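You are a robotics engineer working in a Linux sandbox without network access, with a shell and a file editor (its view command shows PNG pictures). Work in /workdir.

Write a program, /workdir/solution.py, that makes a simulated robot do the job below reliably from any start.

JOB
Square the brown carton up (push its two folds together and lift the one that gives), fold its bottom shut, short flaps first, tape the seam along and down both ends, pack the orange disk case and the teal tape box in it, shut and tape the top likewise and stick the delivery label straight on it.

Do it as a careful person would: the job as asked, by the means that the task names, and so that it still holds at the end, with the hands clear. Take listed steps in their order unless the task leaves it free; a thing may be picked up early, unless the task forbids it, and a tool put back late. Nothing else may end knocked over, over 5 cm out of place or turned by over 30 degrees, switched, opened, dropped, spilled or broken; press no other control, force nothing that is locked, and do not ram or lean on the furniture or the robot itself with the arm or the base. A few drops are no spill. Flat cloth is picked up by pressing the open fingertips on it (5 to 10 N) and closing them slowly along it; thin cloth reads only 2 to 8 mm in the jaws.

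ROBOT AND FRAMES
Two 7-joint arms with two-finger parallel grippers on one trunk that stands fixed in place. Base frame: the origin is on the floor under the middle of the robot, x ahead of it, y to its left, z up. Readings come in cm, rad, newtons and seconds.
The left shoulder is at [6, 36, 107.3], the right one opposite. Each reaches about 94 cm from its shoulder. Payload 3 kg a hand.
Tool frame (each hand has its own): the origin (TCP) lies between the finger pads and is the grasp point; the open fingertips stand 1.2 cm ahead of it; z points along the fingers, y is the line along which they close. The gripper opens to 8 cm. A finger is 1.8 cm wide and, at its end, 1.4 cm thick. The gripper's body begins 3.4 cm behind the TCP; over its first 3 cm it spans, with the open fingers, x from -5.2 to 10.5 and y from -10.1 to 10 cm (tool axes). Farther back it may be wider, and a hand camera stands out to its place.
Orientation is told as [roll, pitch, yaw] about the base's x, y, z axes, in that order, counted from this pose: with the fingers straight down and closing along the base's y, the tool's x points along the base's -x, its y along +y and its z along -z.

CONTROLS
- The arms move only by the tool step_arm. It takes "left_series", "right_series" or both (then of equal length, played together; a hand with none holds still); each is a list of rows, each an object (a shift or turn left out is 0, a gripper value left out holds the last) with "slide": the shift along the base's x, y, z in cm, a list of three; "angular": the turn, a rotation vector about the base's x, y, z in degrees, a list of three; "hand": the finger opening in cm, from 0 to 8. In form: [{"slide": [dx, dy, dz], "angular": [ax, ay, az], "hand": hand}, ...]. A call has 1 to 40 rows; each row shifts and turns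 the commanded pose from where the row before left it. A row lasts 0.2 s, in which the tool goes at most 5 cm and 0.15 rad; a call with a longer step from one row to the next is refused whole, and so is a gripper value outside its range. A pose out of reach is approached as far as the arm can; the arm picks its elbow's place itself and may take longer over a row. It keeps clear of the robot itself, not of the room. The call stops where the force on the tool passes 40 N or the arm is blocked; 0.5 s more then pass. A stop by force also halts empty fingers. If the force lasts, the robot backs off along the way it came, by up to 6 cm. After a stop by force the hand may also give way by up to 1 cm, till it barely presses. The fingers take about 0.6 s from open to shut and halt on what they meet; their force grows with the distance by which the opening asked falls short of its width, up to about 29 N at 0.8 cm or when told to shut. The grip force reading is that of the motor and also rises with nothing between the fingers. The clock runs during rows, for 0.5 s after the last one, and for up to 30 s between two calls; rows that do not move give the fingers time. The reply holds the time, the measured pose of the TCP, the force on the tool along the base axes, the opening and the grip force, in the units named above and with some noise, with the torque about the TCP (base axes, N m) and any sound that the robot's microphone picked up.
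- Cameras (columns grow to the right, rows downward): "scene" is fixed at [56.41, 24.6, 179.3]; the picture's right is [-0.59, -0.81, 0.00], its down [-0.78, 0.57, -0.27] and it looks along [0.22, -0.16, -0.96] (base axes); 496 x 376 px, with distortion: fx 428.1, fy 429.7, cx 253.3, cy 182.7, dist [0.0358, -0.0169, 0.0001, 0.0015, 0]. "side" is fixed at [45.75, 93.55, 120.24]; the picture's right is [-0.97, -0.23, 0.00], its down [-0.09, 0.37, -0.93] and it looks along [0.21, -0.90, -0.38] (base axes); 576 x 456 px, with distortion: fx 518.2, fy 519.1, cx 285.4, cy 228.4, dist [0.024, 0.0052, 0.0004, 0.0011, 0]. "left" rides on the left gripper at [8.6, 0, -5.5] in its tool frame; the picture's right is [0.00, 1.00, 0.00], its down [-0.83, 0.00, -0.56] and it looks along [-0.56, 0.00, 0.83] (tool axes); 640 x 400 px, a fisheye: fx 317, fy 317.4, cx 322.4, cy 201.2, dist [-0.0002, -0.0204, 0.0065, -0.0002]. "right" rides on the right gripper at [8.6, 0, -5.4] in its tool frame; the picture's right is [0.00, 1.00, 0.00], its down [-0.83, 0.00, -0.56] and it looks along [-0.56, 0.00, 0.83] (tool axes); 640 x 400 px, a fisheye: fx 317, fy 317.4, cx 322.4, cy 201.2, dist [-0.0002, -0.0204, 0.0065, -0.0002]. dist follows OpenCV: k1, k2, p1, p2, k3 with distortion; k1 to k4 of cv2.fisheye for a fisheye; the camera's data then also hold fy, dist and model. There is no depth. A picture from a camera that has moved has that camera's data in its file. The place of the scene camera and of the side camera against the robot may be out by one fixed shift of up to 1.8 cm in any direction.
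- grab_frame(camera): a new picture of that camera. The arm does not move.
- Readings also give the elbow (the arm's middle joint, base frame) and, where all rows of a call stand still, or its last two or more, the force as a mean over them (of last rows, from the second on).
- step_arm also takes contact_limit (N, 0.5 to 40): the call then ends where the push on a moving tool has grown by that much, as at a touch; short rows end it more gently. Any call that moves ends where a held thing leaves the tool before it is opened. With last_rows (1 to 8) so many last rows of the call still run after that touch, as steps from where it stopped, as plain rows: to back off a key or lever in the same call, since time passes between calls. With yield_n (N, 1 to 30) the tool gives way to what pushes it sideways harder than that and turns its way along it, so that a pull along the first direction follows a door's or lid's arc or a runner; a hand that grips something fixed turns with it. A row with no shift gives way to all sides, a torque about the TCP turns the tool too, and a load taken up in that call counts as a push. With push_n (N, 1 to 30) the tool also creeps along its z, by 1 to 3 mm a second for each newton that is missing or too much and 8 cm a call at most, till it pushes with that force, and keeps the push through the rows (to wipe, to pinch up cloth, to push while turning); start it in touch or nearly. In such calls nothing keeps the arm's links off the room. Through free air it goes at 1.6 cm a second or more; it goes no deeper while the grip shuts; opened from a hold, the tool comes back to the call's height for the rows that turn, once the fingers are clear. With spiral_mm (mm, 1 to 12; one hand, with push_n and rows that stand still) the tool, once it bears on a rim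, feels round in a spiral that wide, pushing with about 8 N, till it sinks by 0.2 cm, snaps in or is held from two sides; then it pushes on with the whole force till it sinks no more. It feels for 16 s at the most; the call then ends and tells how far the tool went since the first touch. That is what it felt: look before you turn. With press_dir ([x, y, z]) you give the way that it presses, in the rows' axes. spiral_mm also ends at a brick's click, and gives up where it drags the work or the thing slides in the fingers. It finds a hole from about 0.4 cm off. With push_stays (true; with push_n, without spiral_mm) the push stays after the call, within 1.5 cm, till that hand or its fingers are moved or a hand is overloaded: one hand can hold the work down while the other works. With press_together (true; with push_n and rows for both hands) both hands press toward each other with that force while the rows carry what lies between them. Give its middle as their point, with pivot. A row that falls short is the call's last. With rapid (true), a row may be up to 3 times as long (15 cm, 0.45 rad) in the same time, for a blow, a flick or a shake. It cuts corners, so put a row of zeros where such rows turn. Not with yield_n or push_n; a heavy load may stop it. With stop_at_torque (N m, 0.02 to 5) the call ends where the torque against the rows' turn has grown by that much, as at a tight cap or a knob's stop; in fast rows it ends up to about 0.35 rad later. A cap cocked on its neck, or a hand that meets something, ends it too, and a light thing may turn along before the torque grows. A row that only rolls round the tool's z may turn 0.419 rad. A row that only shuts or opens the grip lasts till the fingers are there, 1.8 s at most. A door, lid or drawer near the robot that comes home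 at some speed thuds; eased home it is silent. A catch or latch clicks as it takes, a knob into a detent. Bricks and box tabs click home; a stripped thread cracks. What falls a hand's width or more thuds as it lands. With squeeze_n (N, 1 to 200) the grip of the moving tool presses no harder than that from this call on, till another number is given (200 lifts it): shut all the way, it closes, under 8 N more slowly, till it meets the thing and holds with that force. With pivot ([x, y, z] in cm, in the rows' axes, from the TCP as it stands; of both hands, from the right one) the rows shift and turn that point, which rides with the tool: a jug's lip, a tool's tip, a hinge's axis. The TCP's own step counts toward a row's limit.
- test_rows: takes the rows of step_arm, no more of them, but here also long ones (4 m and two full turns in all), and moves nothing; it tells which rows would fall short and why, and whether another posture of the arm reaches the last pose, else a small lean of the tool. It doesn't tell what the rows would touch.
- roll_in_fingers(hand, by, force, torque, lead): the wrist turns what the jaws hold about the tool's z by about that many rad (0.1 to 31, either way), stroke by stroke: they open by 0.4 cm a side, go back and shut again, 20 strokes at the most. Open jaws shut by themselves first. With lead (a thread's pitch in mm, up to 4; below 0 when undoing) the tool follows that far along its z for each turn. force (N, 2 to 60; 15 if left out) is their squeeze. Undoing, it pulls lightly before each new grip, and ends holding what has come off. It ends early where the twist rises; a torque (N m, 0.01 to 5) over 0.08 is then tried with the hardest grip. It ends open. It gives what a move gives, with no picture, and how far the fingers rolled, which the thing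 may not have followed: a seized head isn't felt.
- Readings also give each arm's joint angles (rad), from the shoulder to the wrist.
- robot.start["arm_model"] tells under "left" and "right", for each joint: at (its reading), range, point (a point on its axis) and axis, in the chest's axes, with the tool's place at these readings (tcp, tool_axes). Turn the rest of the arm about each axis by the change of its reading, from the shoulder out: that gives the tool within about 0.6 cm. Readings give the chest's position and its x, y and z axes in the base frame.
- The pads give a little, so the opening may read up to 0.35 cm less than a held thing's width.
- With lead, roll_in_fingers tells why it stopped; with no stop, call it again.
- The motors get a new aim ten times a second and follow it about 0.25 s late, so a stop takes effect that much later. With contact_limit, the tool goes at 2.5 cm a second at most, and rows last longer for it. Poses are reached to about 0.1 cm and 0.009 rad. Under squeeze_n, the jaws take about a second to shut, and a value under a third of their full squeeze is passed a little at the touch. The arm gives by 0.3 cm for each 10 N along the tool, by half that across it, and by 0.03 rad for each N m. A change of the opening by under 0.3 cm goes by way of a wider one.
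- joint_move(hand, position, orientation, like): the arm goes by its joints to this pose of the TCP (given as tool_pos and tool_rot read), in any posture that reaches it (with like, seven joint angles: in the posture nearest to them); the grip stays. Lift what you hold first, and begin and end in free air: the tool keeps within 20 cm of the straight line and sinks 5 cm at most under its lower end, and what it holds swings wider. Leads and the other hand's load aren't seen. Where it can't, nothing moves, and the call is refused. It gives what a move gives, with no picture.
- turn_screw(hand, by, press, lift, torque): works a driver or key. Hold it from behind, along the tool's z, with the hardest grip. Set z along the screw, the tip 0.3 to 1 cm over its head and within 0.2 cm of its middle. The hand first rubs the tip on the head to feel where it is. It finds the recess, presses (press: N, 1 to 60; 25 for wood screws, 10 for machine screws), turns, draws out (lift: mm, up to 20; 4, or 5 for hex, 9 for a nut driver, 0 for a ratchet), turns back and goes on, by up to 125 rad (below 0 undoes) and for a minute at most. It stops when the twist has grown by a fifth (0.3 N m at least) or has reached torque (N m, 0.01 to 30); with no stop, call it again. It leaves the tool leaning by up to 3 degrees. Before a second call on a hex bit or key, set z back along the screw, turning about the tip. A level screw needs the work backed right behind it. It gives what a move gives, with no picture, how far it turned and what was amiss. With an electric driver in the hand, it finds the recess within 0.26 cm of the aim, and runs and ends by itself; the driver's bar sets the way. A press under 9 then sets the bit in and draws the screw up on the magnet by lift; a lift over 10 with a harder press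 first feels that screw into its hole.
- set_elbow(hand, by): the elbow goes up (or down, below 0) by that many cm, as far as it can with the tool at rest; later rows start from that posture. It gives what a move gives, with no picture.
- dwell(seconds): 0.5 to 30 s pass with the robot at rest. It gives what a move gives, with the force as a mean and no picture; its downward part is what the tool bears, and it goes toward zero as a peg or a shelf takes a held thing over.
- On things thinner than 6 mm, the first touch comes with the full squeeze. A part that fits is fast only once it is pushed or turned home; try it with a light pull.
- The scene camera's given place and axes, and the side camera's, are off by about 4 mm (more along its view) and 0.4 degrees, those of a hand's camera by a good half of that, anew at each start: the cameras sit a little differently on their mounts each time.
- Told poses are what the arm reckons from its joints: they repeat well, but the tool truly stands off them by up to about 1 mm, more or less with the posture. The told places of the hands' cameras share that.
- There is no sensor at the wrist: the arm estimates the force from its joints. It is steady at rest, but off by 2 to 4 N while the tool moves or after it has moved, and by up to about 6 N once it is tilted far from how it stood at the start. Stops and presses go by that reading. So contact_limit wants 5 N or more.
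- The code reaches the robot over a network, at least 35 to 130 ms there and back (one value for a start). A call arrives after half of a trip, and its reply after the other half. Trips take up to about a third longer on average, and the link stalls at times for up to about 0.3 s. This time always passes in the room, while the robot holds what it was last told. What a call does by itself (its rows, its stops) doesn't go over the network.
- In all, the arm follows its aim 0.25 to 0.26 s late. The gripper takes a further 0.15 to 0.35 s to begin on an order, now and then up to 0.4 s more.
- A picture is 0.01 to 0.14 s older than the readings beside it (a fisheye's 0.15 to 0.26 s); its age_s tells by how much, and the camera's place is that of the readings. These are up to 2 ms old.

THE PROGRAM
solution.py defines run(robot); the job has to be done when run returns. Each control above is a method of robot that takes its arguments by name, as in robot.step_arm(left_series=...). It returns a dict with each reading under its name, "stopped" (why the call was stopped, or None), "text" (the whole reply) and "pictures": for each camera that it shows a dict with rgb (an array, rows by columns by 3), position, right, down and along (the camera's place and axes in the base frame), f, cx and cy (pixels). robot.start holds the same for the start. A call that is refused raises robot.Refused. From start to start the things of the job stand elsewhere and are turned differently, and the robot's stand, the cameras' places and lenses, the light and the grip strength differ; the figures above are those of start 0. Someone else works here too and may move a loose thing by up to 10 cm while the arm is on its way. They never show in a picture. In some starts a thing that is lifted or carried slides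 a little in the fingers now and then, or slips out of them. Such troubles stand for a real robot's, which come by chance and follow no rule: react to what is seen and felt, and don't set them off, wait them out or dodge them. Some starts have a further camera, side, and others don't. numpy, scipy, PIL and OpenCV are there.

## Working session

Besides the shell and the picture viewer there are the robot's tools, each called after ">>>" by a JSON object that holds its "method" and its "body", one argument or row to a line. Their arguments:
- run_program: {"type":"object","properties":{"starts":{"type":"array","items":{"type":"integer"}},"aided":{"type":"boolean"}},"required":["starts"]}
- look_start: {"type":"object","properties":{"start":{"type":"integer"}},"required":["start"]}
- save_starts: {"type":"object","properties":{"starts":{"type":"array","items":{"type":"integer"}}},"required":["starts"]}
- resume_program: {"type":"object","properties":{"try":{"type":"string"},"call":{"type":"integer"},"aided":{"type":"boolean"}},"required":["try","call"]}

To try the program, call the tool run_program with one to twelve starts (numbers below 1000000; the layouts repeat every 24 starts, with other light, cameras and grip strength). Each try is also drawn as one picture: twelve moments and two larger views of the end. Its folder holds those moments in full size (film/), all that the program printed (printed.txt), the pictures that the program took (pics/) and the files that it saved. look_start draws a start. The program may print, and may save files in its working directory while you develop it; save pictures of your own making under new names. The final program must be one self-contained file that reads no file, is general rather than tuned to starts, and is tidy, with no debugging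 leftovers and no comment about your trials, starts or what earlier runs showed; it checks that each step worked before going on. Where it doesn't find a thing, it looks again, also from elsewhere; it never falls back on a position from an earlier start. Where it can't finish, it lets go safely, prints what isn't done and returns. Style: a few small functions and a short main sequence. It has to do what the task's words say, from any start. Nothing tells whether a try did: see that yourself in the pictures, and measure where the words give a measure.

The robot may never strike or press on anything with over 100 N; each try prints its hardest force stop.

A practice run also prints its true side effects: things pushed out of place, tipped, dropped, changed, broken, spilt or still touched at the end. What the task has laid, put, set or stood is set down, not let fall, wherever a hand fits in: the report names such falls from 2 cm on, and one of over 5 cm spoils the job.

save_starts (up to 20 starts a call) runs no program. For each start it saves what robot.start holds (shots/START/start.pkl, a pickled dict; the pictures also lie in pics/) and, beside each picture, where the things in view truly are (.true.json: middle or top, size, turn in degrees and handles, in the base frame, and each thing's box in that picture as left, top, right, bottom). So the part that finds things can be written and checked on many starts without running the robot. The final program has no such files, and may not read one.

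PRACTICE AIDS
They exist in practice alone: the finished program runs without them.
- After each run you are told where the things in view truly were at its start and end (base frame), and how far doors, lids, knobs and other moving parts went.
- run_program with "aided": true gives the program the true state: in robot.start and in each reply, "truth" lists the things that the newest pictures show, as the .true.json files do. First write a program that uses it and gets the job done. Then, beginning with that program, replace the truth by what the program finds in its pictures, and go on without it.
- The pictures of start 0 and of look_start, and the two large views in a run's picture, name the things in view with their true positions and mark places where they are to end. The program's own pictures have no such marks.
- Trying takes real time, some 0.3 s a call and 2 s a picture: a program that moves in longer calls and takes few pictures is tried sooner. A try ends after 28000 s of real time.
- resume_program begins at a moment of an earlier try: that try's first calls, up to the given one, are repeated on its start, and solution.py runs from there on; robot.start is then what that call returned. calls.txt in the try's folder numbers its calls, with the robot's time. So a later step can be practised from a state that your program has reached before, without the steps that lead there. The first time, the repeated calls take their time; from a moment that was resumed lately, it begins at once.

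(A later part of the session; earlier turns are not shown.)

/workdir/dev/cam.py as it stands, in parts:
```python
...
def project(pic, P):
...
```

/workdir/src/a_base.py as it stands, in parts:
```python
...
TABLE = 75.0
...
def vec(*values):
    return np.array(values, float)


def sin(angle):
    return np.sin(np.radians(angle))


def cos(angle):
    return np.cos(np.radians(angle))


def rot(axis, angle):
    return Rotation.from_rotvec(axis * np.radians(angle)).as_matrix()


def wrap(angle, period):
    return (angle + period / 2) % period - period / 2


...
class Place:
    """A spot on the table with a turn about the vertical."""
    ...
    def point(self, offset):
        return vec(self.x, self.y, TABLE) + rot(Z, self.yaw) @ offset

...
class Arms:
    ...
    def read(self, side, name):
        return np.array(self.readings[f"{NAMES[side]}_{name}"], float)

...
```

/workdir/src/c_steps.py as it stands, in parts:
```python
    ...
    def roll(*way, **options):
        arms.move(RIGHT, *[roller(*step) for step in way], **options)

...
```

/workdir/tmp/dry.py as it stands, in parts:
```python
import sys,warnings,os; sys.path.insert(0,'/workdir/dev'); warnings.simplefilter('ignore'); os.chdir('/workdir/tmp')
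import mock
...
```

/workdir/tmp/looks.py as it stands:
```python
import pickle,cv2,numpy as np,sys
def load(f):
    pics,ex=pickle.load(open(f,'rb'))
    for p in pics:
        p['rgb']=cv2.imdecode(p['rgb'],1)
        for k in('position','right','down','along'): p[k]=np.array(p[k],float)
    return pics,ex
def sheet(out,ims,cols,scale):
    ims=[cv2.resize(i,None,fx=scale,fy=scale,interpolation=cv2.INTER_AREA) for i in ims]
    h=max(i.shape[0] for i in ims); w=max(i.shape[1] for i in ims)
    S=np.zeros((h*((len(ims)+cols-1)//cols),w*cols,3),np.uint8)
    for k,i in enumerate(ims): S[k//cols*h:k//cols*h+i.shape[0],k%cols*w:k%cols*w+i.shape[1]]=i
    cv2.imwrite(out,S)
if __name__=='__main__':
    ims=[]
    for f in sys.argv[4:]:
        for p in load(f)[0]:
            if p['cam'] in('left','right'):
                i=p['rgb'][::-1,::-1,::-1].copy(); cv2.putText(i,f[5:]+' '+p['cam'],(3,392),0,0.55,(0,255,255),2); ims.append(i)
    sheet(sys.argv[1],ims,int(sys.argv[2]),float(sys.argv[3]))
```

```bash
cd /workdir; ls runs | tail -8; ls runs/027_start1 runs/027_start6 runs/027_start7; ls shots shots/0 shots/0/pics; cat shots/0/pics/*left*.true.json | head -c 2500; python3 -c "
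import pickle
s=pickle.load(open('shots/0/start.pkl','rb')); print(s.keys()); print({k:(v if k!='rgb' else v.shape) for k,v in s['pictures']['left'].items()})"
```

```text
022_start14
023_start14
024_start14
025_start14
026_start14
027_start1
027_start6
027_start7
runs/027_start1:
calls.txt
film
film.png
look01_survey.pkl
look02_orange.pkl
look03_teal.pkl
look04_flat.pkl
moves.txt
pics
printed.txt
solution.py

runs/027_start6:
calls.txt
film
film.png
look01_survey.pkl
look02_orange.pkl
moves.txt
pics
printed.txt
solution.py

runs/027_start7:
calls.txt
film
film.png
look01_survey.pkl
look02_orange.pkl
moves.txt
pics
printed.txt
solution.py
shots:
0
1
10
11
12
13
14
15
16
17
18
19
2
20
21
22
23
3
4
5
6
7
8
9

shots/0:
pics
start.pkl

shots/0/pics:
000_left.json
000_left.png
000_left.true.json
000_right.json
000_right.png
000_right.true.json
000_scene.json
000_scene.png
000_scene.true.json
000_side.json
000_side.png
000_side.true.json
{"time_s": 0.0, "things": [{"name": "brown carton", "centre": [73.2, 9.9, 75.2], "size": [21.0, 9.6, 0.4], "yaw": -125.0, "tilt": 0, "foot_top_z": [75.0, 75.3]}, {"name": "orange disk case", "centre": [58.1, 30.1, 76.7], "size": [5.5, 10.5, 3.4], "yaw": 95.0, "tilt": 0, "foot_top_z": [75.0, 78.4], "box": [210, 170, 275, 258]}, {"name": "brown carton inside", "top": [69.7, 12.3, 82.8], "size": [19.8, 13.8], "yaw": -125.0}, {"name": "teal tape box", "centre": [72.7, 38.5, 76.2], "size": [5.6, 8.0, 2.4], "yaw": -149.0, "tilt": 0, "foot_top_z": [75.0, 77.4], "box": [282, 267, 349, 314]}, {"name": "delivery label", "centre": [89.5, 28.2, 82.5], "size": [7.6, 11.4, 0.0], "yaw": -103.0, "tilt": 0, "foot_top_z": [82.4, 82.6], "box": [236, 356, 285, 386]}, {"name": "brown carton right bottom flap", "centre": [56.1, -0.2, 75.4], "handles": [[55.1, 3.5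, 75.4]], "moves": "turns", "axis": [0.57, 0.82, -0.03], "pivot": [59.3, -2.4, 75.4], "now": -0.0, "shut_open": [90.0, 0.0], "box": [37, 152, 108, 205]}, {"name": "brown carton back bottom flap", "centre": [57.5, 2.5, 76.1], "handles": [[53.2, 1.4, 76.1]], "moves": "turns", "axis": [-0.57, -0.82, 0.0], "pivot": [60.7, 0.3, 76.1], "now": 0.0, "shut_open": [90.0, 0.0], "box": [36, 148, 138, 256]}, {"name": "brown carton back wall", "centre": [64.6, -2.4, 76.1], "moves": "turns", "axis": [-0.82, 0.57, 0.0], "pivot": [58.6, -11.0, 75.9], "now": 178.0, "shut_open": [90.0, 0.0], "box": [34, 190, 134, 287]}, {"name": "brown carton back top flap", "centre": [71.7, -7.4, 76.1], "handles": [[74.2, -9.1, 76.1]], "moves": "turns", "axis": [0.57, 0.82, 0.0], "pivot": [68.6, -5.2, 76.1], "now": 0.0, "shut_open": [90.0, 0.0], "box": [37, 231, 123, 304]}, {"name": "brown carton front bottom flap", "centre": [66.1, 14.8, 75.2], "handles": [[65.6, 19.3, 75.2]], "moves": "turns", "axis": [0.57, 0.82, 0.0], "pivot": [69.2, 12.6, 75.2], "now": 0.0, "shut_open": [90.0, 0.0], "box": [108, 202, 228, 270]}, {"name": "brown carton left bottom flap", "centre": [68.1, 17.1, 75.8], "handles": [[64.3, 16.8, 75.9]], "moves": "turns", "axis": [-0.57, -0.82, 0.03], "pivot": [71.3, 14.9, 75.8], "now": 0.0, "shut_open": [90.0, 0.0], "box": [129, 227, 228, 297]}, {"name": "brown carton left wall", "centre": [74.9, 12.4, 75.8], "moves": "turns", "axis": [-0.82, 0.57, 0.0], "pivot": [70.6, 6.2, 75.9], "now": 2.0, "shut_open": [90.0, 0.0], "box": [121, 255, 213, 305]}]}dict_keys(['stopped', 'text', 'time_s', 'left_tool_pos', 'left_tool_rot', 'left_contact_force', 'left_wrist_torque', 'left_opening', 'left_grip_force', 'left_joint angles', 'left_elbow', 'right_tool_pos', 'right_tool_rot', 'right_contact_force',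 'right_wrist_torque', 'right_opening', 'right_grip_force', 'right_joint angles', 'right_elbow', 'chest position', 'chest axes', 'pictures', 'arm_model'])
{'position': array([ 34.84,  39.43, 107.08]), 'right': array([0.    , 1.    , 0.0014]), 'down': array([ 8.271e-01, -8.000e-04,  5.622e-01]), 'along': array([ 0.5622,  0.0012, -0.8271]), 'f': 317.0, 'cx': 322.4, 'cy': 201.2, 'fy': 317.4, 'dist': array([-0.0002, -0.0204,  0.0065, -0.0002]), 'model': 'fisheye', 'age_s': 0.243, 'rgb': (400, 640, 3)}
```

```bash
cd /workdir; python3 tmp/looks.py tmp/a.png 2 1 runs/027_start1/look01_*.pkl runs/027_start6/look01_*.pkl runs/027_start7/look01_*.pkl
```

```text
(no output)
```

View /workdir/tmp/a.png

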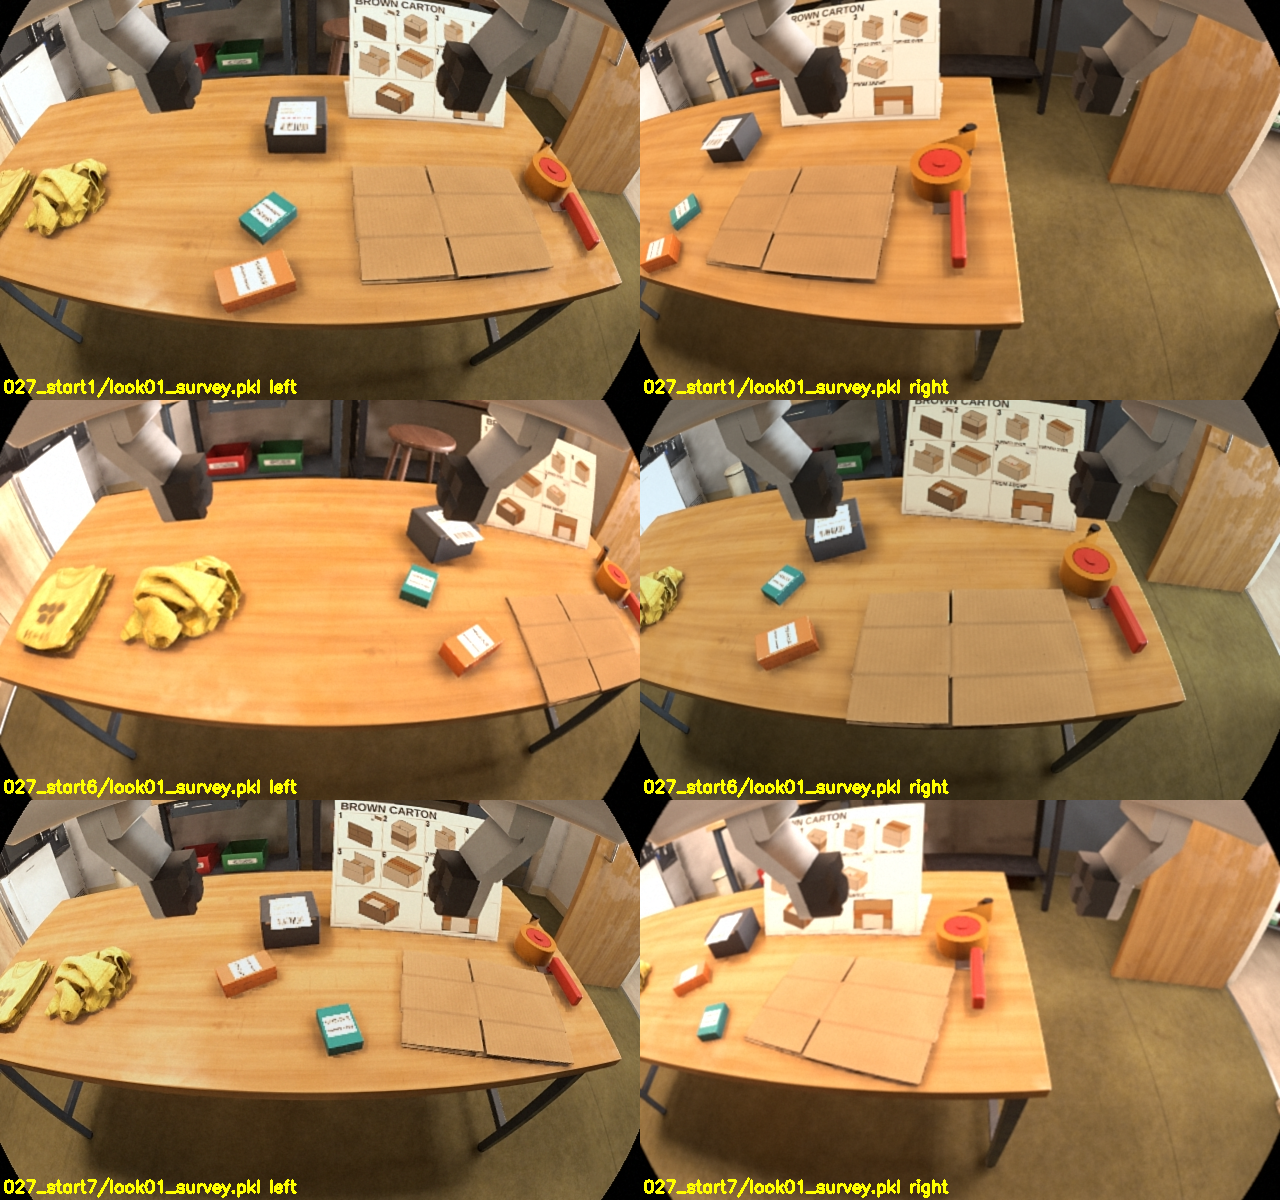

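```bash
cd /workdir; python3 - <<'E'
import json,glob
for n in range(24):
    T={}
    for f in glob.glob(f'shots/{n}/pics/*.true.json'):
        for t in json.load(open(f))['things']: T.setdefault(t['name'],[]).append(f.split('_')[-1][:2])
    print(n,{k:T.get(k) for k in ('red tape gun','brown carton','delivery label')}, [k for k in T if 'carton' not in k and k not in('red tape gun','delivery label','orange disk case','teal tape box')])
E
cat runs/027_start1/printed.txt
```

```text
0 {'red tape gun': None, 'brown carton': ['si', 'sc', 'ri', 'le'], 'delivery label': ['si', 'sc', 'ri', 'le']} []
1 {'red tape gun': ['si', 'sc', 'ri', 'le'], 'brown carton': ['si', 'sc', 'ri', 'le'], 'delivery label': ['si', 'sc', 'ri', 'le']} []
2 {'red tape gun': ['si', 'sc', 'ri', 'le'], 'brown carton': ['si', 'sc', 'ri', 'le'], 'delivery label': ['si', 'sc', 'ri', 'le']} ['yellow t-shirt']
3 {'red tape gun': None, 'brown carton': ['si', 'sc', 'ri', 'le'], 'delivery label': ['si', 'sc', 'ri', 'le']} ['label feeder']
4 {'red tape gun': ['si', 'sc', 'ri', 'le'], 'brown carton': ['si', 'sc', 'ri', 'le'], 'delivery label': ['si', 'sc', 'ri', 'le']} ['label feeder']
5 {'red tape gun': ['si', 'sc', 'ri', 'le'], 'brown carton': ['si', 'sc', 'ri', 'le'], 'delivery label': ['si', 'sc', 'ri', 'le']} []
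6 {'red tape gun': None, 'brown carton': ['si', 'sc', 'ri', 'le'], 'delivery label': ['si', 'sc', 'ri', 'le']} []
7 {'red tape gun': ['si', 'sc', 'ri', 'le'], 'brown carton': ['si', 'sc', 'ri', 'le'], 'delivery label': ['si', 'sc', 'ri', 'le']} []
8 {'red tape gun': ['si', 'sc', 'ri', 'le'], 'brown carton': ['si', 'sc', 'ri', 'le'], 'delivery label': ['si', 'sc', 'ri', 'le']} []
9 {'red tape gun': ['si', 'sc', 'ri', 'le'], 'brown carton': ['si', 'sc', 'ri', 'le'], 'delivery label': ['si', 'sc', 'ri', 'le']} []
10 {'red tape gun': None, 'brown carton': ['si', 'sc', 'ri', 'le'], 'delivery label': ['si', 'sc', 'ri', 'le']} []
11 {'red tape gun': ['si', 'sc', 'ri', 'le'], 'brown carton': ['si', 'sc', 'ri', 'le'], 'delivery label': ['si', 'sc', 'ri', 'le']} ['label feeder']
12 {'red tape gun': None, 'brown carton': ['si', 'sc', 'ri', 'le'], 'delivery label': ['si', 'sc', 'ri', 'le']} []
13 {'red tape gun': None, 'brown carton': None, 'delivery label': ['si', 'sc', 'ri', 'le']} []
14 {'red tape gun': None, 'brown carton': ['si', 'sc', 'ri', 'le'], 'delivery label': ['si', 'sc', 'ri', 'le']} ['label feeder']
15 {'red tape gun': None, 'brown carton': ['si', 'sc', 'ri', 'le'], 'delivery label': ['si', 'sc', 'ri', 'le']} []
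16 {'red tape gun': None, 'brown carton': ['si', 'sc', 'ri', 'le'], 'delivery label': ['si', 'sc', 'ri', 'le']} []
17 {'red tape gun': ['si', 'sc', 'ri', 'le'], 'brown carton': ['si', 'sc', 'ri', 'le'], 'delivery label': ['si', 'sc', 'ri', 'le']} []
18 {'red tape gun': None, 'brown carton': ['si', 'sc', 'ri', 'le'], 'delivery label': ['si', 'sc', 'ri', 'le']} []
19 {'red tape gun': ['si', 'sc', 'ri', 'le'], 'brown carton': ['si', 'sc', 'ri', 'le'], 'delivery label': ['si', 'sc', 'ri', 'le']} []
20 {'red tape gun': ['si', 'sc', 'ri', 'le'], 'brown carton': ['si', 'sc', 'ri', 'le'], 'delivery label': ['si', 'sc', 'ri', 'le']} ['yellow t-shirt']
21 {'red tape gun': ['si', 'sc', 'ri', 'le'], 'brown carton': ['si', 'sc', 'ri', 'le'], 'delivery label': ['si', 'sc', 'ri', 'le']} []
22 {'red tape gun': ['si', 'sc', 'ri', 'le'], 'brown carton': ['si', 'sc', 'ri', 'le'], 'delivery label': ['si', 'sc', 'ri', 'le']} []
23 {'red tape gun': None, 'brown carton': ['si', 'sc', 'ri', 'le'], 'delivery label': ['si', 'sc', 'ri', 'le']} ['label feeder']
3s #5 flat: 70.54 6.87 12.7 (guess 0.00 0.00 0.0) z 6.63 th 90.0 
3s #6 red tape gun: 0.00 0.00 0.0 (guess 0.00 0.00 0.0) NO TRUTH
3s #6 delivery label: 89.50 27.50 0.0 (guess 0.00 0.00 0.0) z 7.5
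3s #6 orange disk case: 57.60 32.00 23.0 (guess 0.00 0.00 0.0) z 1.7
3s #6 teal tape box: 69.70 31.30 49.0 (guess 0.00 0.00 0.0) z 1.2
edge 51.8
7s #9 orange disk case: 57.60 32.00 23.0 (guess 57.60 32.00 23.0) z 1.7
27s #17 teal tape box: 69.70 31.30 49.0 (guess 69.70 31.30 49.0) z 1.2
46s #26 flat: 70.50 -1.00 -0.0 (guess 70.54 6.87 12.7) z 0.64 th 2.0 
FAILED a hand fell short of its pose ['job:505', 'straighten:445', 'slide:211', 'move:148', 'follow:144'] [-1.332, 0.016, 0.742, 2.014, -0.014, 1.117, -0.583] [0.778, 1.436, -0.08, 0.522, -0.087, 1.035, 0.808]
```

```bash
cd /workdir; python3 tmp/looks.py tmp/a.png 2 1 runs/027_start1/look0[234]_*.pkl runs/027_start7/look02_*.pkl runs/027_start6/look02_*.pkl; python3 - <<'E'
import sys,pickle,cv2,numpy as np
sys.path+=['dev','tmp']
import looks
ims=[]
for n in range(24):
    s=pickle.load(open(f'shots/{n}/start.pkl','rb'))
    for c in ('left','right'):
        ims.append(s['pictures'][c]['rgb'][::-1,::-1,::-1].copy())
looks.sheet('tmp/b.png',ims,6,0.45)
E
```

```text
(no output)
```

View /workdir/tmp/a.png

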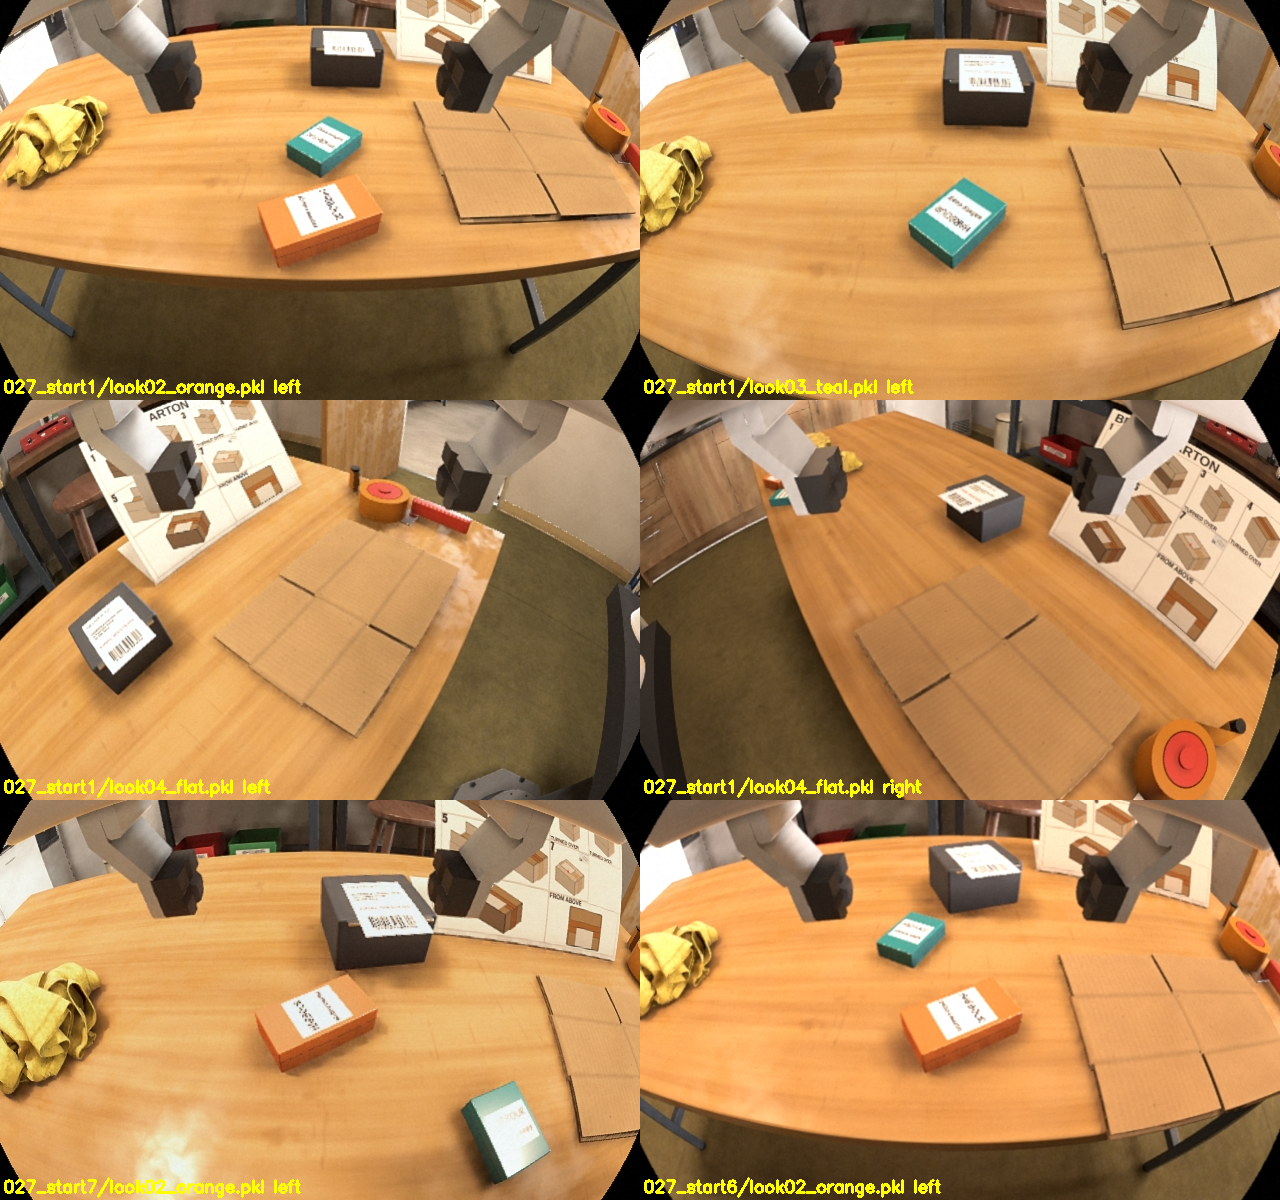

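View /workdir/tmp/b.png

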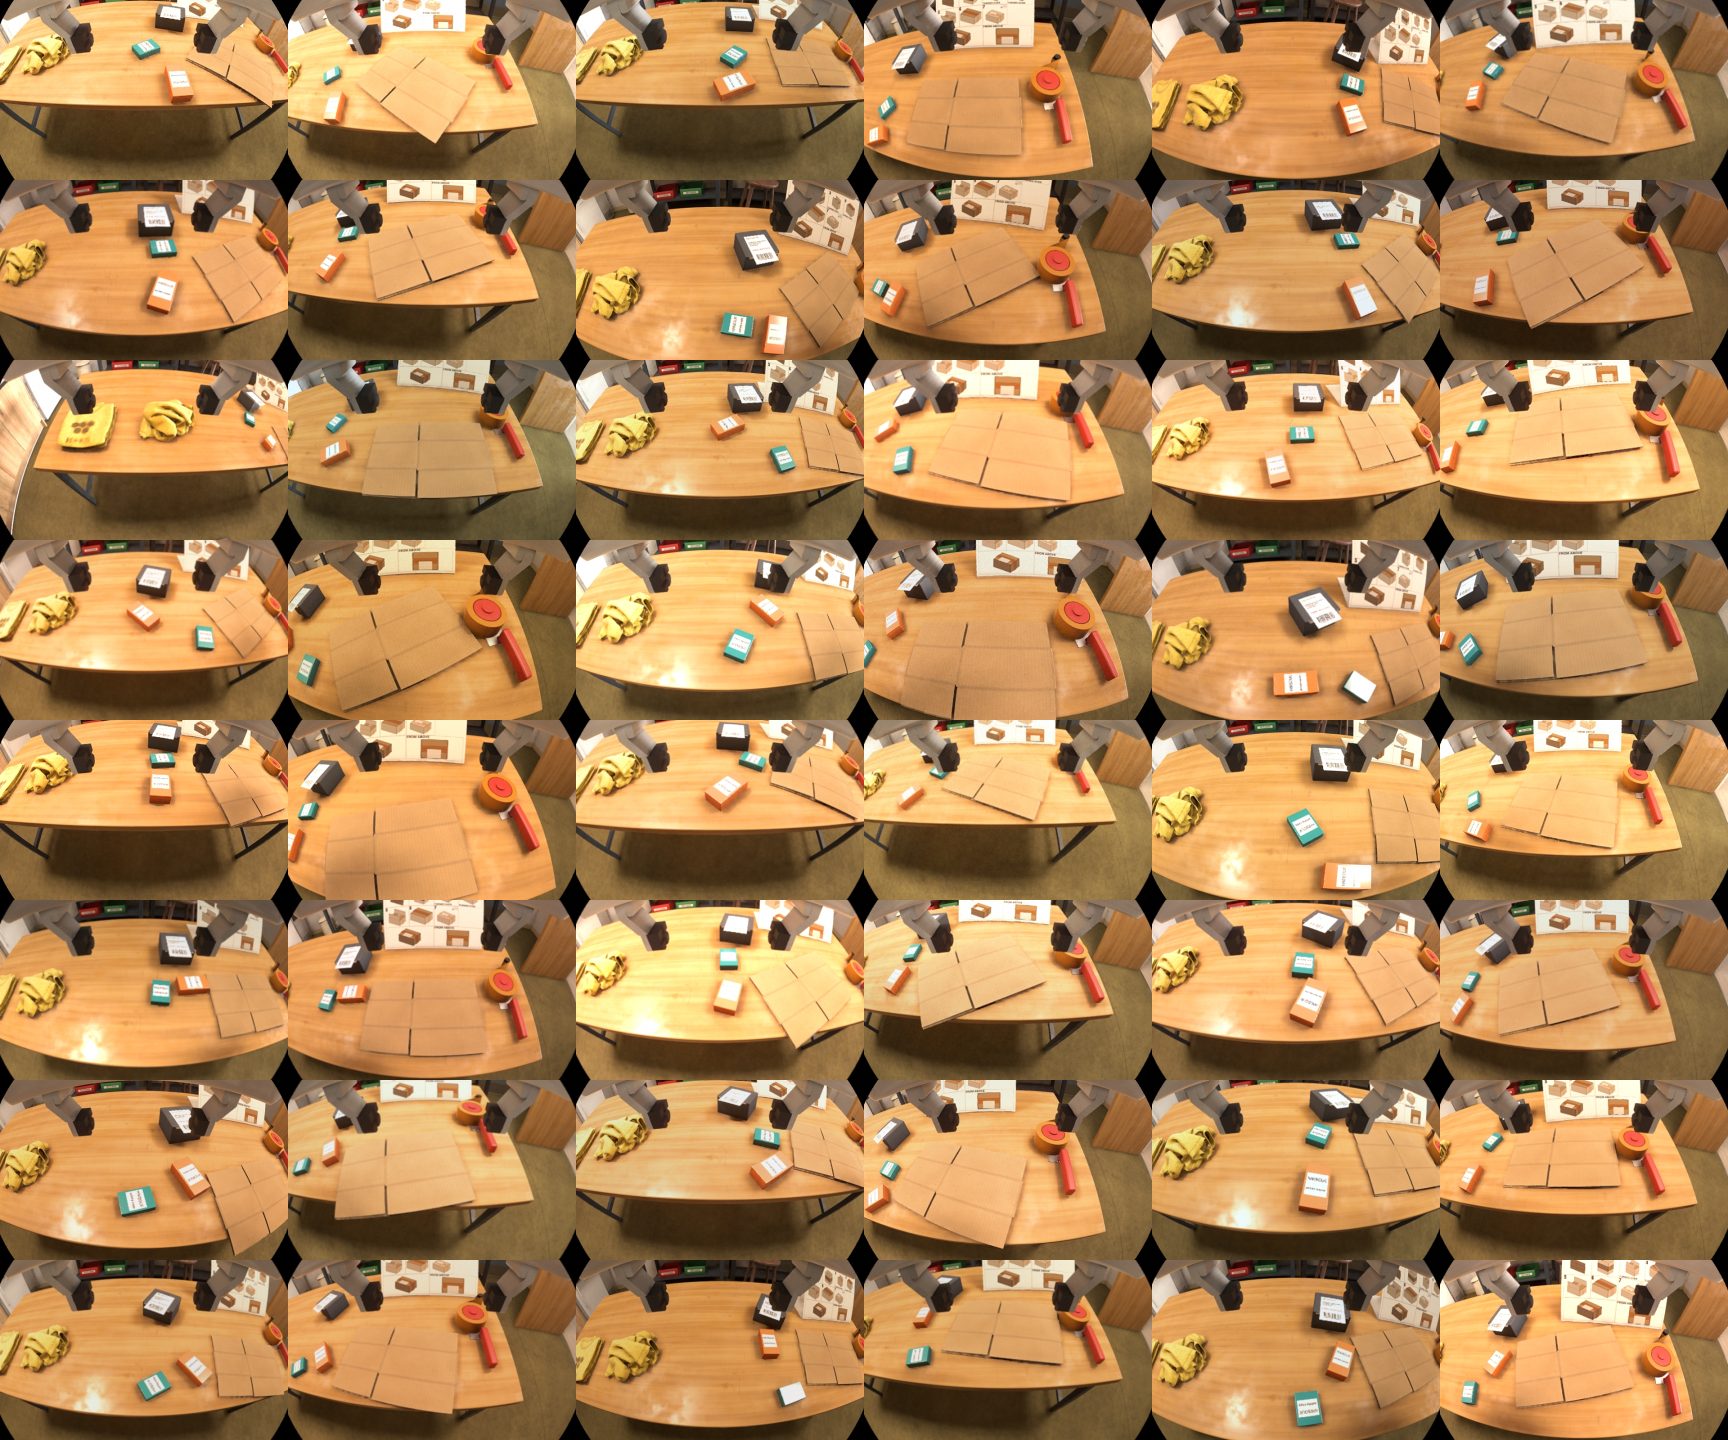

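```bash
cd /workdir; mkdir -p vis; cat > vis/data.py <<'E'
import sys,pickle,json,glob,cv2,numpy as np
sys.path+=['/workdir/dev','/workdir/tmp']
import cam,looks
exec(open('/workdir/src/a_base.py').read())
def start(n):
    s=pickle.load(open(f'/workdir/shots/{n}/start.pkl','rb')); T={}
    for f in glob.glob(f'/workdir/shots/{n}/pics/*.true.json')+glob.glob(f'/workdir/shots/{n%24}/pics/*.true.json')*0:
        for t in json.load(open(f))['things']: T[t['name']]=t
    P={}
    for k,t in T.items():
        if 'centre' not in t or 'yaw' not in t: continue
        x,y,z=t['centre']
        if k=='brown carton':
            yaw=wrap(t['yaw']+90,360); P['flat']=Place(*Place(x,y,yaw).point(vec(0,-7.5,0))[:2],yaw)
        if k=='red tape gun': P['gun']=Place(*Place(x,y,t['yaw']).point(vec(-4.6,-1.3,0))[:2],t['yaw'])
        if k=='delivery label': P['label']=Place(x,y,t['yaw']+90)
        if k=='orange disk case': P['case']=Place(x,y,wrap(t['yaw'],180))
        if k=='teal tape box': P['teal']=Place(x,y,wrap(t['yaw'],180))
    return s['pictures'],P,T
def rect(pic,place,z,x0,x1,y0,y1,res):
    xs=np.arange(x1,x0,-res); ys=np.arange(y1,y0,-res)
    Q=np.stack([*np.meshgrid(xs,ys,indexing='ij'),np.full((len(xs),len(ys)),z)],-1)@rot(Z,place.yaw).T+place.point(vec(0,0,0))
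    m=cam.project(pic,Q).astype('f')
    return cv2.remap(pic['rgb'],m[...,0],m[...,1],cv2.INTER_LINEAR)
def grid(im,x0,x1,y0,y1,res,step):
    im=np.ascontiguousarray(im[...,::-1]).astype(np.uint8); o=im.copy()
    for x in np.arange(np.ceil(x0/step)*step,x1,step):
        r=int(round((x1-x)/res)); cv2.line(o,(0,r),(im.shape[1],r),(255,255,0),1)
    for y in np.arange(np.ceil(y0/step)*step,y1,step):
        c=int(round((y1-y)/res)); cv2.line(o,(c,0),(c,im.shape[0]),(255,255,0),1)
    im=cv2.addWeighted(im,0.8,o,0.2,0)
    for x in np.arange(np.ceil(x0/step)*step,x1,step): cv2.putText(im,f'{x:g}',(0,int((x1-x)/res)),0,0.35,(255,0,0),1)
    for y in np.arange(np.ceil(y0/step)*step,y1,step): cv2.putText(im,f'{y:g}',(int((y1-y)/res)-8,im.shape[0]-3),0,0.35,(255,0,0),1)
    return im
E
cat > vis/m1.py <<'E'
from data import *
S=[start(n) for n in range(24)]
ims=[]
for name,c,z,box,res,st in (('flat','right',1.0,(-15,15,-21,21),0.07,2),('case','left',3.4,(-5,5,-7,7),0.0235,1),('teal','left',2.4,(-5,5,-7,7),0.0235,1),('label','left',7.5,(-10,12,-14,14),0.05,2),('gun','right',5.6,(-13,23,-20,20),0.08,2),('gun','right',4.2,(-13,23,-20,20),0.08,2)):
    a=[rect(p[c],P[name],z,*box,res) for p,P,T in S if name in P]
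    ims.append(grid(np.median(a,0),*box,res,st))
looks.sheet('../tmp/a.png',ims,2,1)
print([ (n,round(S[n][1]['gun'].yaw)) for n in range(24) if 'gun' in S[n][1]])
E
cd vis; python3 m1.py
```

```text
[(1, 2), (2, 14), (4, 1), (5, 11), (7, 0), (8, -6), (9, 14), (11, 2), (17, 8), (19, -4), (20, 7), (21, 2), (22, 2)]
```

View /workdir/tmp/a.png

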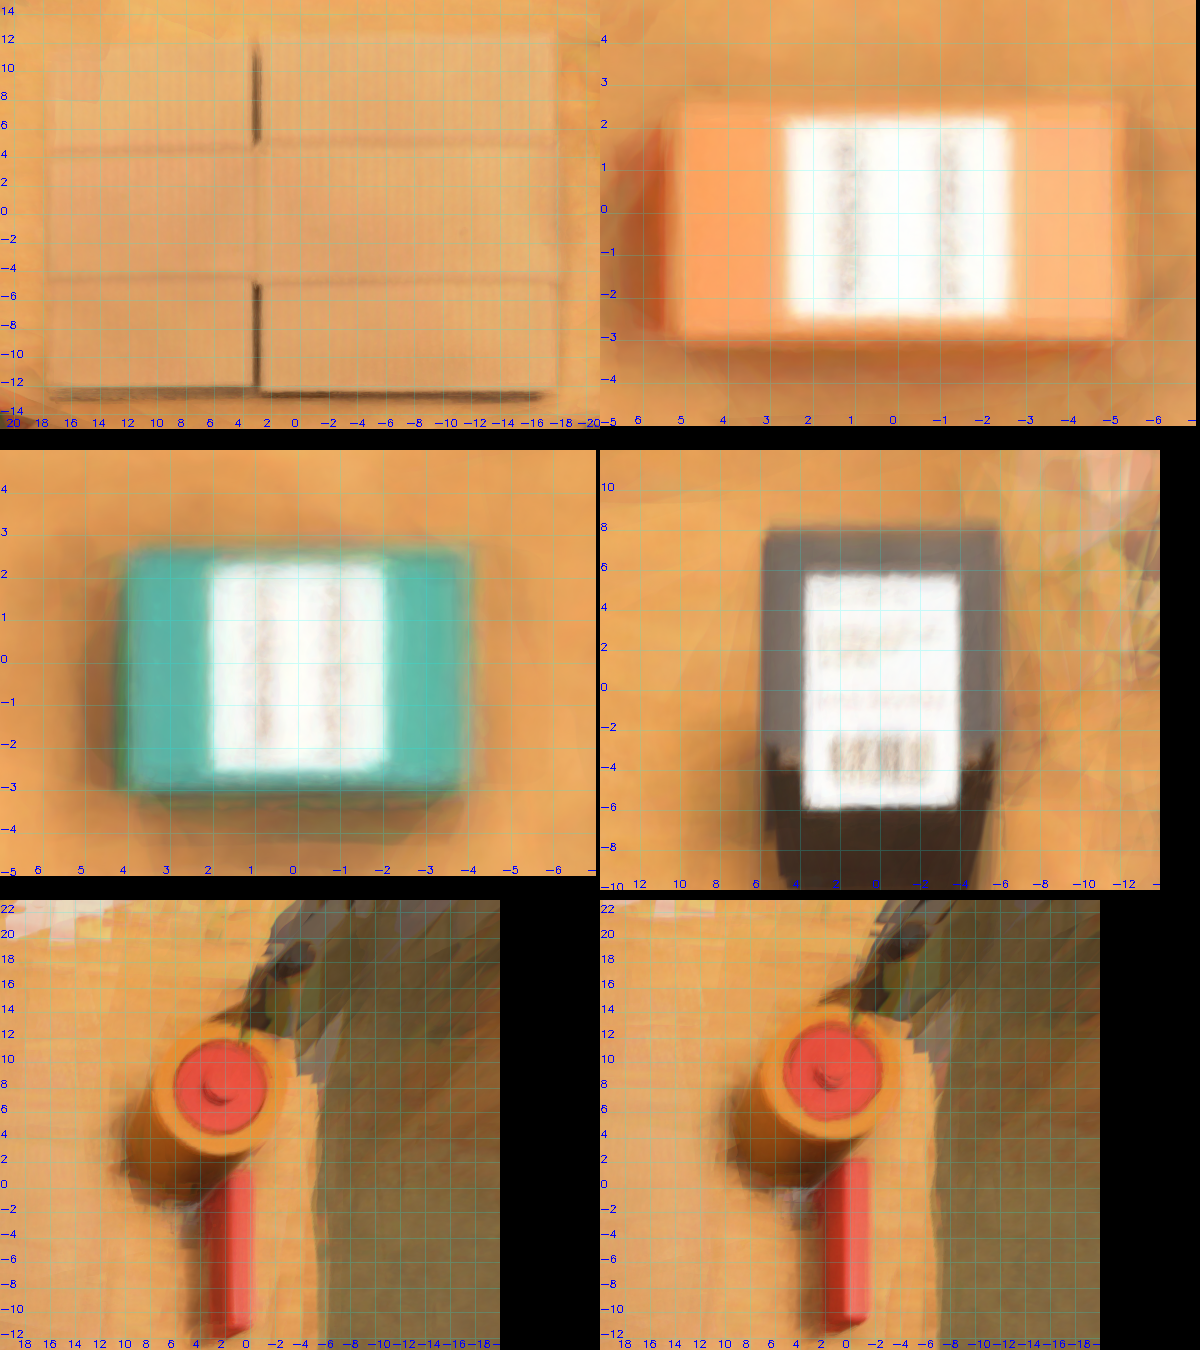

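```bash
cd /workdir; cat > vis/v1.py <<'E'
def face(corners, rim, ridge=None, spacing=1.5, line=False):
    """Probes along the edges of a flat face whose corners run anticlockwise."""
    corners = np.array(corners, float)
    normal = np.cross(corners[1] - corners[0], corners[2] - corners[1]) if len(corners) > 2 else Z
    probes = []
    for a, b in zip(corners, np.roll(corners, -1, 0)):
        length = np.linalg.norm(b - a)
        count = int(np.ceil(length / spacing))
        for share in (np.arange(count) + 0.5) / count:
            probes.append([a + (b - a) * share, (b - a) / length, normal, rim, rim if ridge is None else ridge, [not line] * 3])
    return probes

def rectangle(x, y, z):
    return [(x[0], y[0], z), (x[1], y[0], z), (x[1], y[1], z), (x[0], y[1], z)]

def circle(x, y, z, radius):
    return [(x + radius * cos(a), y + radius * sin(a), z) for a in range(0, 360, 20)]

def block(x, y, z, rim, ridge, spacing=1.5):
    low, high = rectangle(x, y, z[0]), rectangle(x, y, z[1])
    walls = [[low[i - 1], low[i], high[i], high[i - 1]] for i in range(4)]
    return face(high, rim, ridge, spacing) + [p for wall in walls for p in face(wall, rim, (0, 0, 0), spacing)]

class Picture:
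    def __init__(self, picture):
        self.data = picture
        self.position = np.array(picture["position"], float)
        self.axes = np.array([picture[name] for name in ("right", "down", "along")], float)
        self.logs = cv2.GaussianBlur(np.log(picture["rgb"].astype("f") + 20), (0, 0), 0.7)

    def colours(self, rays):
        data = self.data
        x, y, z = np.moveaxis(rays, -1, 0)
        radius = np.hypot(x, y) + 1e-6
        angle = np.arctan2(radius, z)
        k=[float(v) for v in data["dist"]]; a2=angle*angle
        scale = angle * (1+a2*(k[0]+a2*(k[1]+a2*(k[2]+a2*k[3])))) / radius
        u, v = data["cx"] + data["f"] * x * scale, data["cy"] + data["fy"] * y * scale
        return cv2.remap(self.logs, u.astype("f"), v.astype("f"), cv2.INTER_LINEAR, borderMode=cv2.BORDER_REPLICATE)

def steps(picture, probes, spots, yaw, reach):
    point, along, normal, rim, ridge, solid = np.moveaxis(np.array(probes, float), 1, 0)
    turn = (picture.axes @ rot(Z, yaw)).T
    origins = np.c_[spots, np.full(len(spots), TABLE)] - picture.position
    rays = ((origins @ picture.axes.T)[:, None] + point @ turn).astype("f")
    inward = np.cross(normal, along) @ turn
    facing = np.einsum("mnk,nk->mn", rays, (normal @ turn).astype("f")) < 0
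    outline = np.einsum("mnk,nk->mn", rays, inward.astype("f")) < 0
    across = np.cross((along @ turn).astype("f"), rays)
    across *= reach / np.sqrt(np.einsum("mnk,mnk->mn", across, across))[..., None]
    step = picture.colours(rays + across * solid.astype("f")) - picture.colours(rays - across)
    weights = np.where(outline[..., None], rim.astype("f"), ridge.astype("f")) * facing[..., None]
    return step, weights

def agreement(pictures, probes, spots, yaw, reach):
    total = count = 0
    for picture in pictures:
        step, weights = steps(picture, probes, spots, yaw, reach)
        value = np.einsum("mnk,mnk->mn", step, weights)
        total += (value / (1 + abs(value))).sum(1)
        count += weights.any(2).sum(1)
    return total / count
E
cat > vis/m2.py <<'E'
from data import *
exec(open('v1.py').read())
np.set_printoptions(precision=2,suppress=True,linewidth=200)
S=[start(n) for n in range(24)]
w=(1,1,1);o=(0,0,0)
M={'flat rim':('flat',face([(-12.3,-18,1.1),(12.3,-18,1.1),(12.3,3,1.1),(12.1,17.9,.55),(-12.1,17.9,.55),(-12.3,3,1.1)],w)),
'flat far':('flat',[p for p in face([(12.3,-18,1.1),(12.3,3,1.1),(12.1,17.9,.55),(0,0,1)],w) if p[0][0]>12]),
'flat slot':('flat',face([(5,2.85,1.05),(12,2.85,1.05)],w,line=True)+face([(-5,2.85,1.05),(-12,2.85,1.05)],w,line=True)),
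'flat crease':('flat',face([(4.8,2,1.1),(4.8,-17,1.1)],w,line=True)+face([(-4.8,2,1.1),(-4.8,-17,1.1)],w,line=True)),
'case rim':('case',block((-2.75,2.75),(-5.25,5.25),(0,3.4),w,o)),
'case ridge':('case',block((-2.75,2.75),(-5.25,5.25),(0,3.4),o,w)),
'case lab':('case',face(rectangle((-2.35,2.35),(-2.6,2.6),3.4),w)),
'teal rim':('teal',block((-2.8,2.8),(-4,4),(0,2.4),w,o)),
'teal ridge':('teal',block((-2.8,2.8),(-4,4),(0,2.4),o,w)),
'teal lab':('teal',face(rectangle((-2.4,2.4),(-2,2),2.4),w)),
'label':('label',face(rectangle((-5.7,5.7),(-3.8,3.8),7.5),w)),
'feeder':('label',block((-3.3,8.3),(-6,6),(0,7.4),w,o)),
'hub':('gun',face(circle(8.3,2.6,5.5,3.8),w)),
'handle':('gun',block((-10.6,2.3),(-1.1,1.1),(1.6,4.2),w,o)),
}
for name,(key,probes) in M.items():
  for reach in (0.3,0.8):
    A=[]
    for p,P,T in S:
        if key not in P: continue
        c='right' if key in('flat','gun') else 'left'
        st,wt=steps(Picture(p[c]),probes,[[P[key].x,P[key].y]],P[key].yaw,reach)
        A.append(st[wt.any(2)])
    B=np.concatenate(A); q=lambda v:np.percentile(v,[15,50,85])
    print(f'{name:12s}',reach,'rgb',np.median(B,0),'| G',q(B[:,1]),'R-G',q(B[:,0]-B[:,1]),'B-G',q(B[:,2]-B[:,1]))
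E
cd vis; python3 m2.py
```

```text
flat rim     0.3 rgb [0.01 0.04 0.11] | G [-0.01  0.04  0.36] R-G [-0.07 -0.03  0.  ] B-G [0.   0.06 0.1 ]
flat rim     0.8 rgb [0.   0.05 0.15] | G [-0.02  0.05  0.3 ] R-G [-0.08 -0.04  0.  ] B-G [0.04 0.09 0.12]
flat far     0.3 rgb [-0.    0.01  0.08] | G [-0.02  0.01  0.05] R-G [-0.04 -0.02  0.  ] B-G [0.03 0.07 0.1 ]
flat far     0.8 rgb [-0.01  0.02  0.11] | G [-0.03  0.02  0.05] R-G [-0.05 -0.03  0.01] B-G [0.06 0.1  0.12]
flat slot    0.3 rgb [-0.13 -0.16 -0.16] | G [-0.53 -0.16  0.35] R-G [-0.03  0.01  0.06] B-G [-0.06 -0.    0.04]
flat slot    0.8 rgb [-0.38 -0.42 -0.43] | G [-0.69 -0.42 -0.04] R-G [-0.01  0.02  0.09] B-G [-0.05 -0.01  0.03]
flat crease  0.3 rgb [-0.02 -0.03 -0.03] | G [-0.05 -0.03  0.01] R-G [-0.    0.01  0.02] B-G [-0.01 -0.    0.01]
flat crease  0.8 rgb [-0.04 -0.06 -0.06] | G [-0.07 -0.06 -0.03] R-G [-0.    0.01  0.04] B-G [-0.02 -0.    0.01]
case rim     0.3 rgb [ 0.02 -0.04 -0.08] | G [-0.44 -0.04  0.29] R-G [-0.09  0.09  0.29] B-G [-0.21 -0.04  0.13]
case rim     0.8 rgb [0.05 0.01 0.04] | G [-0.53  0.01  0.41] R-G [-0.25  0.08  0.37] B-G [-0.23 -0.02  0.35]
case ridge   0.3 rgb [0.23 0.54 0.77] | G [0.18 0.54 0.86] R-G [-0.47 -0.32 -0.03] B-G [0.03 0.23 0.43]
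case ridge   0.8 rgb [0.33 0.69 1.05] | G [0.32 0.69 1.03] R-G [-0.59 -0.34 -0.01] B-G [0.   0.27 0.51]
case lab     0.3 rgb [0.02 0.27 0.57] | G [0.11 0.27 0.46] R-G [-0.39 -0.24 -0.11] B-G [0.17 0.33 0.46]
case lab     0.8 rgb [0.01 0.39 0.84] | G [0.21 0.39 0.78] R-G [-0.56 -0.34 -0.22] B-G [0.31 0.45 0.56]
teal rim     0.3 rgb [-0.48 -0.01  0.19] | G [-0.54 -0.01  0.29] R-G [-0.66 -0.38 -0.17] B-G [0.11 0.22 0.33]
teal rim     0.8 rgb [-0.75  0.06  0.45] | G [-0.69  0.06  0.43] R-G [-0.92 -0.59 -0.31] B-G [0.23 0.37 0.43]
teal ridge   0.3 rgb [0.3  0.55 0.68] | G [0.22 0.55 0.92] R-G [-0.63 -0.31 -0.01] B-G [0.07 0.17 0.26]
teal ridge   0.8 rgb [0.24 0.65 0.97] | G [0.26 0.65 1.11] R-G [-0.89 -0.49 -0.14] B-G [0.16 0.31 0.4 ]
teal lab     0.3 rgb [0.52 0.25 0.34] | G [0.05 0.25 0.45] R-G [-0.03  0.25  0.49] B-G [0.02 0.07 0.2 ]
teal lab     0.8 rgb [0.71 0.28 0.41] | G [0.11 0.28 0.73] R-G [-0.29  0.33  0.65] B-G [0.03 0.08 0.41]
label        0.3 rgb [0.45 0.54 0.6 ] | G [0.1  0.54 0.96] R-G [-0.15 -0.08 -0.03] B-G [0.02 0.06 0.15]
label        0.8 rgb [0.59 0.71 0.81] | G [0.39 0.71 1.32] R-G [-0.24 -0.14 -0.06] B-G [0.03 0.1  0.25]
feeder       0.3 rgb [-0.28 -0.23 -0.06] | G [-0.46 -0.23 -0.04] R-G [-0.12 -0.04  0.01] B-G [0.02 0.14 0.27]
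feeder       0.8 rgb [-0.59 -0.45 -0.17] | G [-0.93 -0.45 -0.14] R-G [-0.23 -0.11  0.01] B-G [0.08 0.31 0.44]
hub          0.3 rgb [-0.01 -0.23  0.  ] | G [-0.46 -0.23  0.01] R-G [0.   0.24 0.39] B-G [0.   0.22 0.47]
hub          0.8 rgb [ 0.01 -0.44  0.07] | G [-0.48 -0.44  0.  ] R-G [0.01 0.45 0.49] B-G [0.02 0.51 0.6 ]
handle       0.3 rgb [ 0.01 -0.16 -0.08] | G [-0.44 -0.16  0.05] R-G [-0.01  0.21  0.43] B-G [-0.01  0.04  0.21]
handle       0.8 rgb [ 0.04 -0.43 -0.29] | G [-0.65 -0.43 -0.18] R-G [0.3  0.5  0.66] B-G [0.03 0.16 0.34]
```

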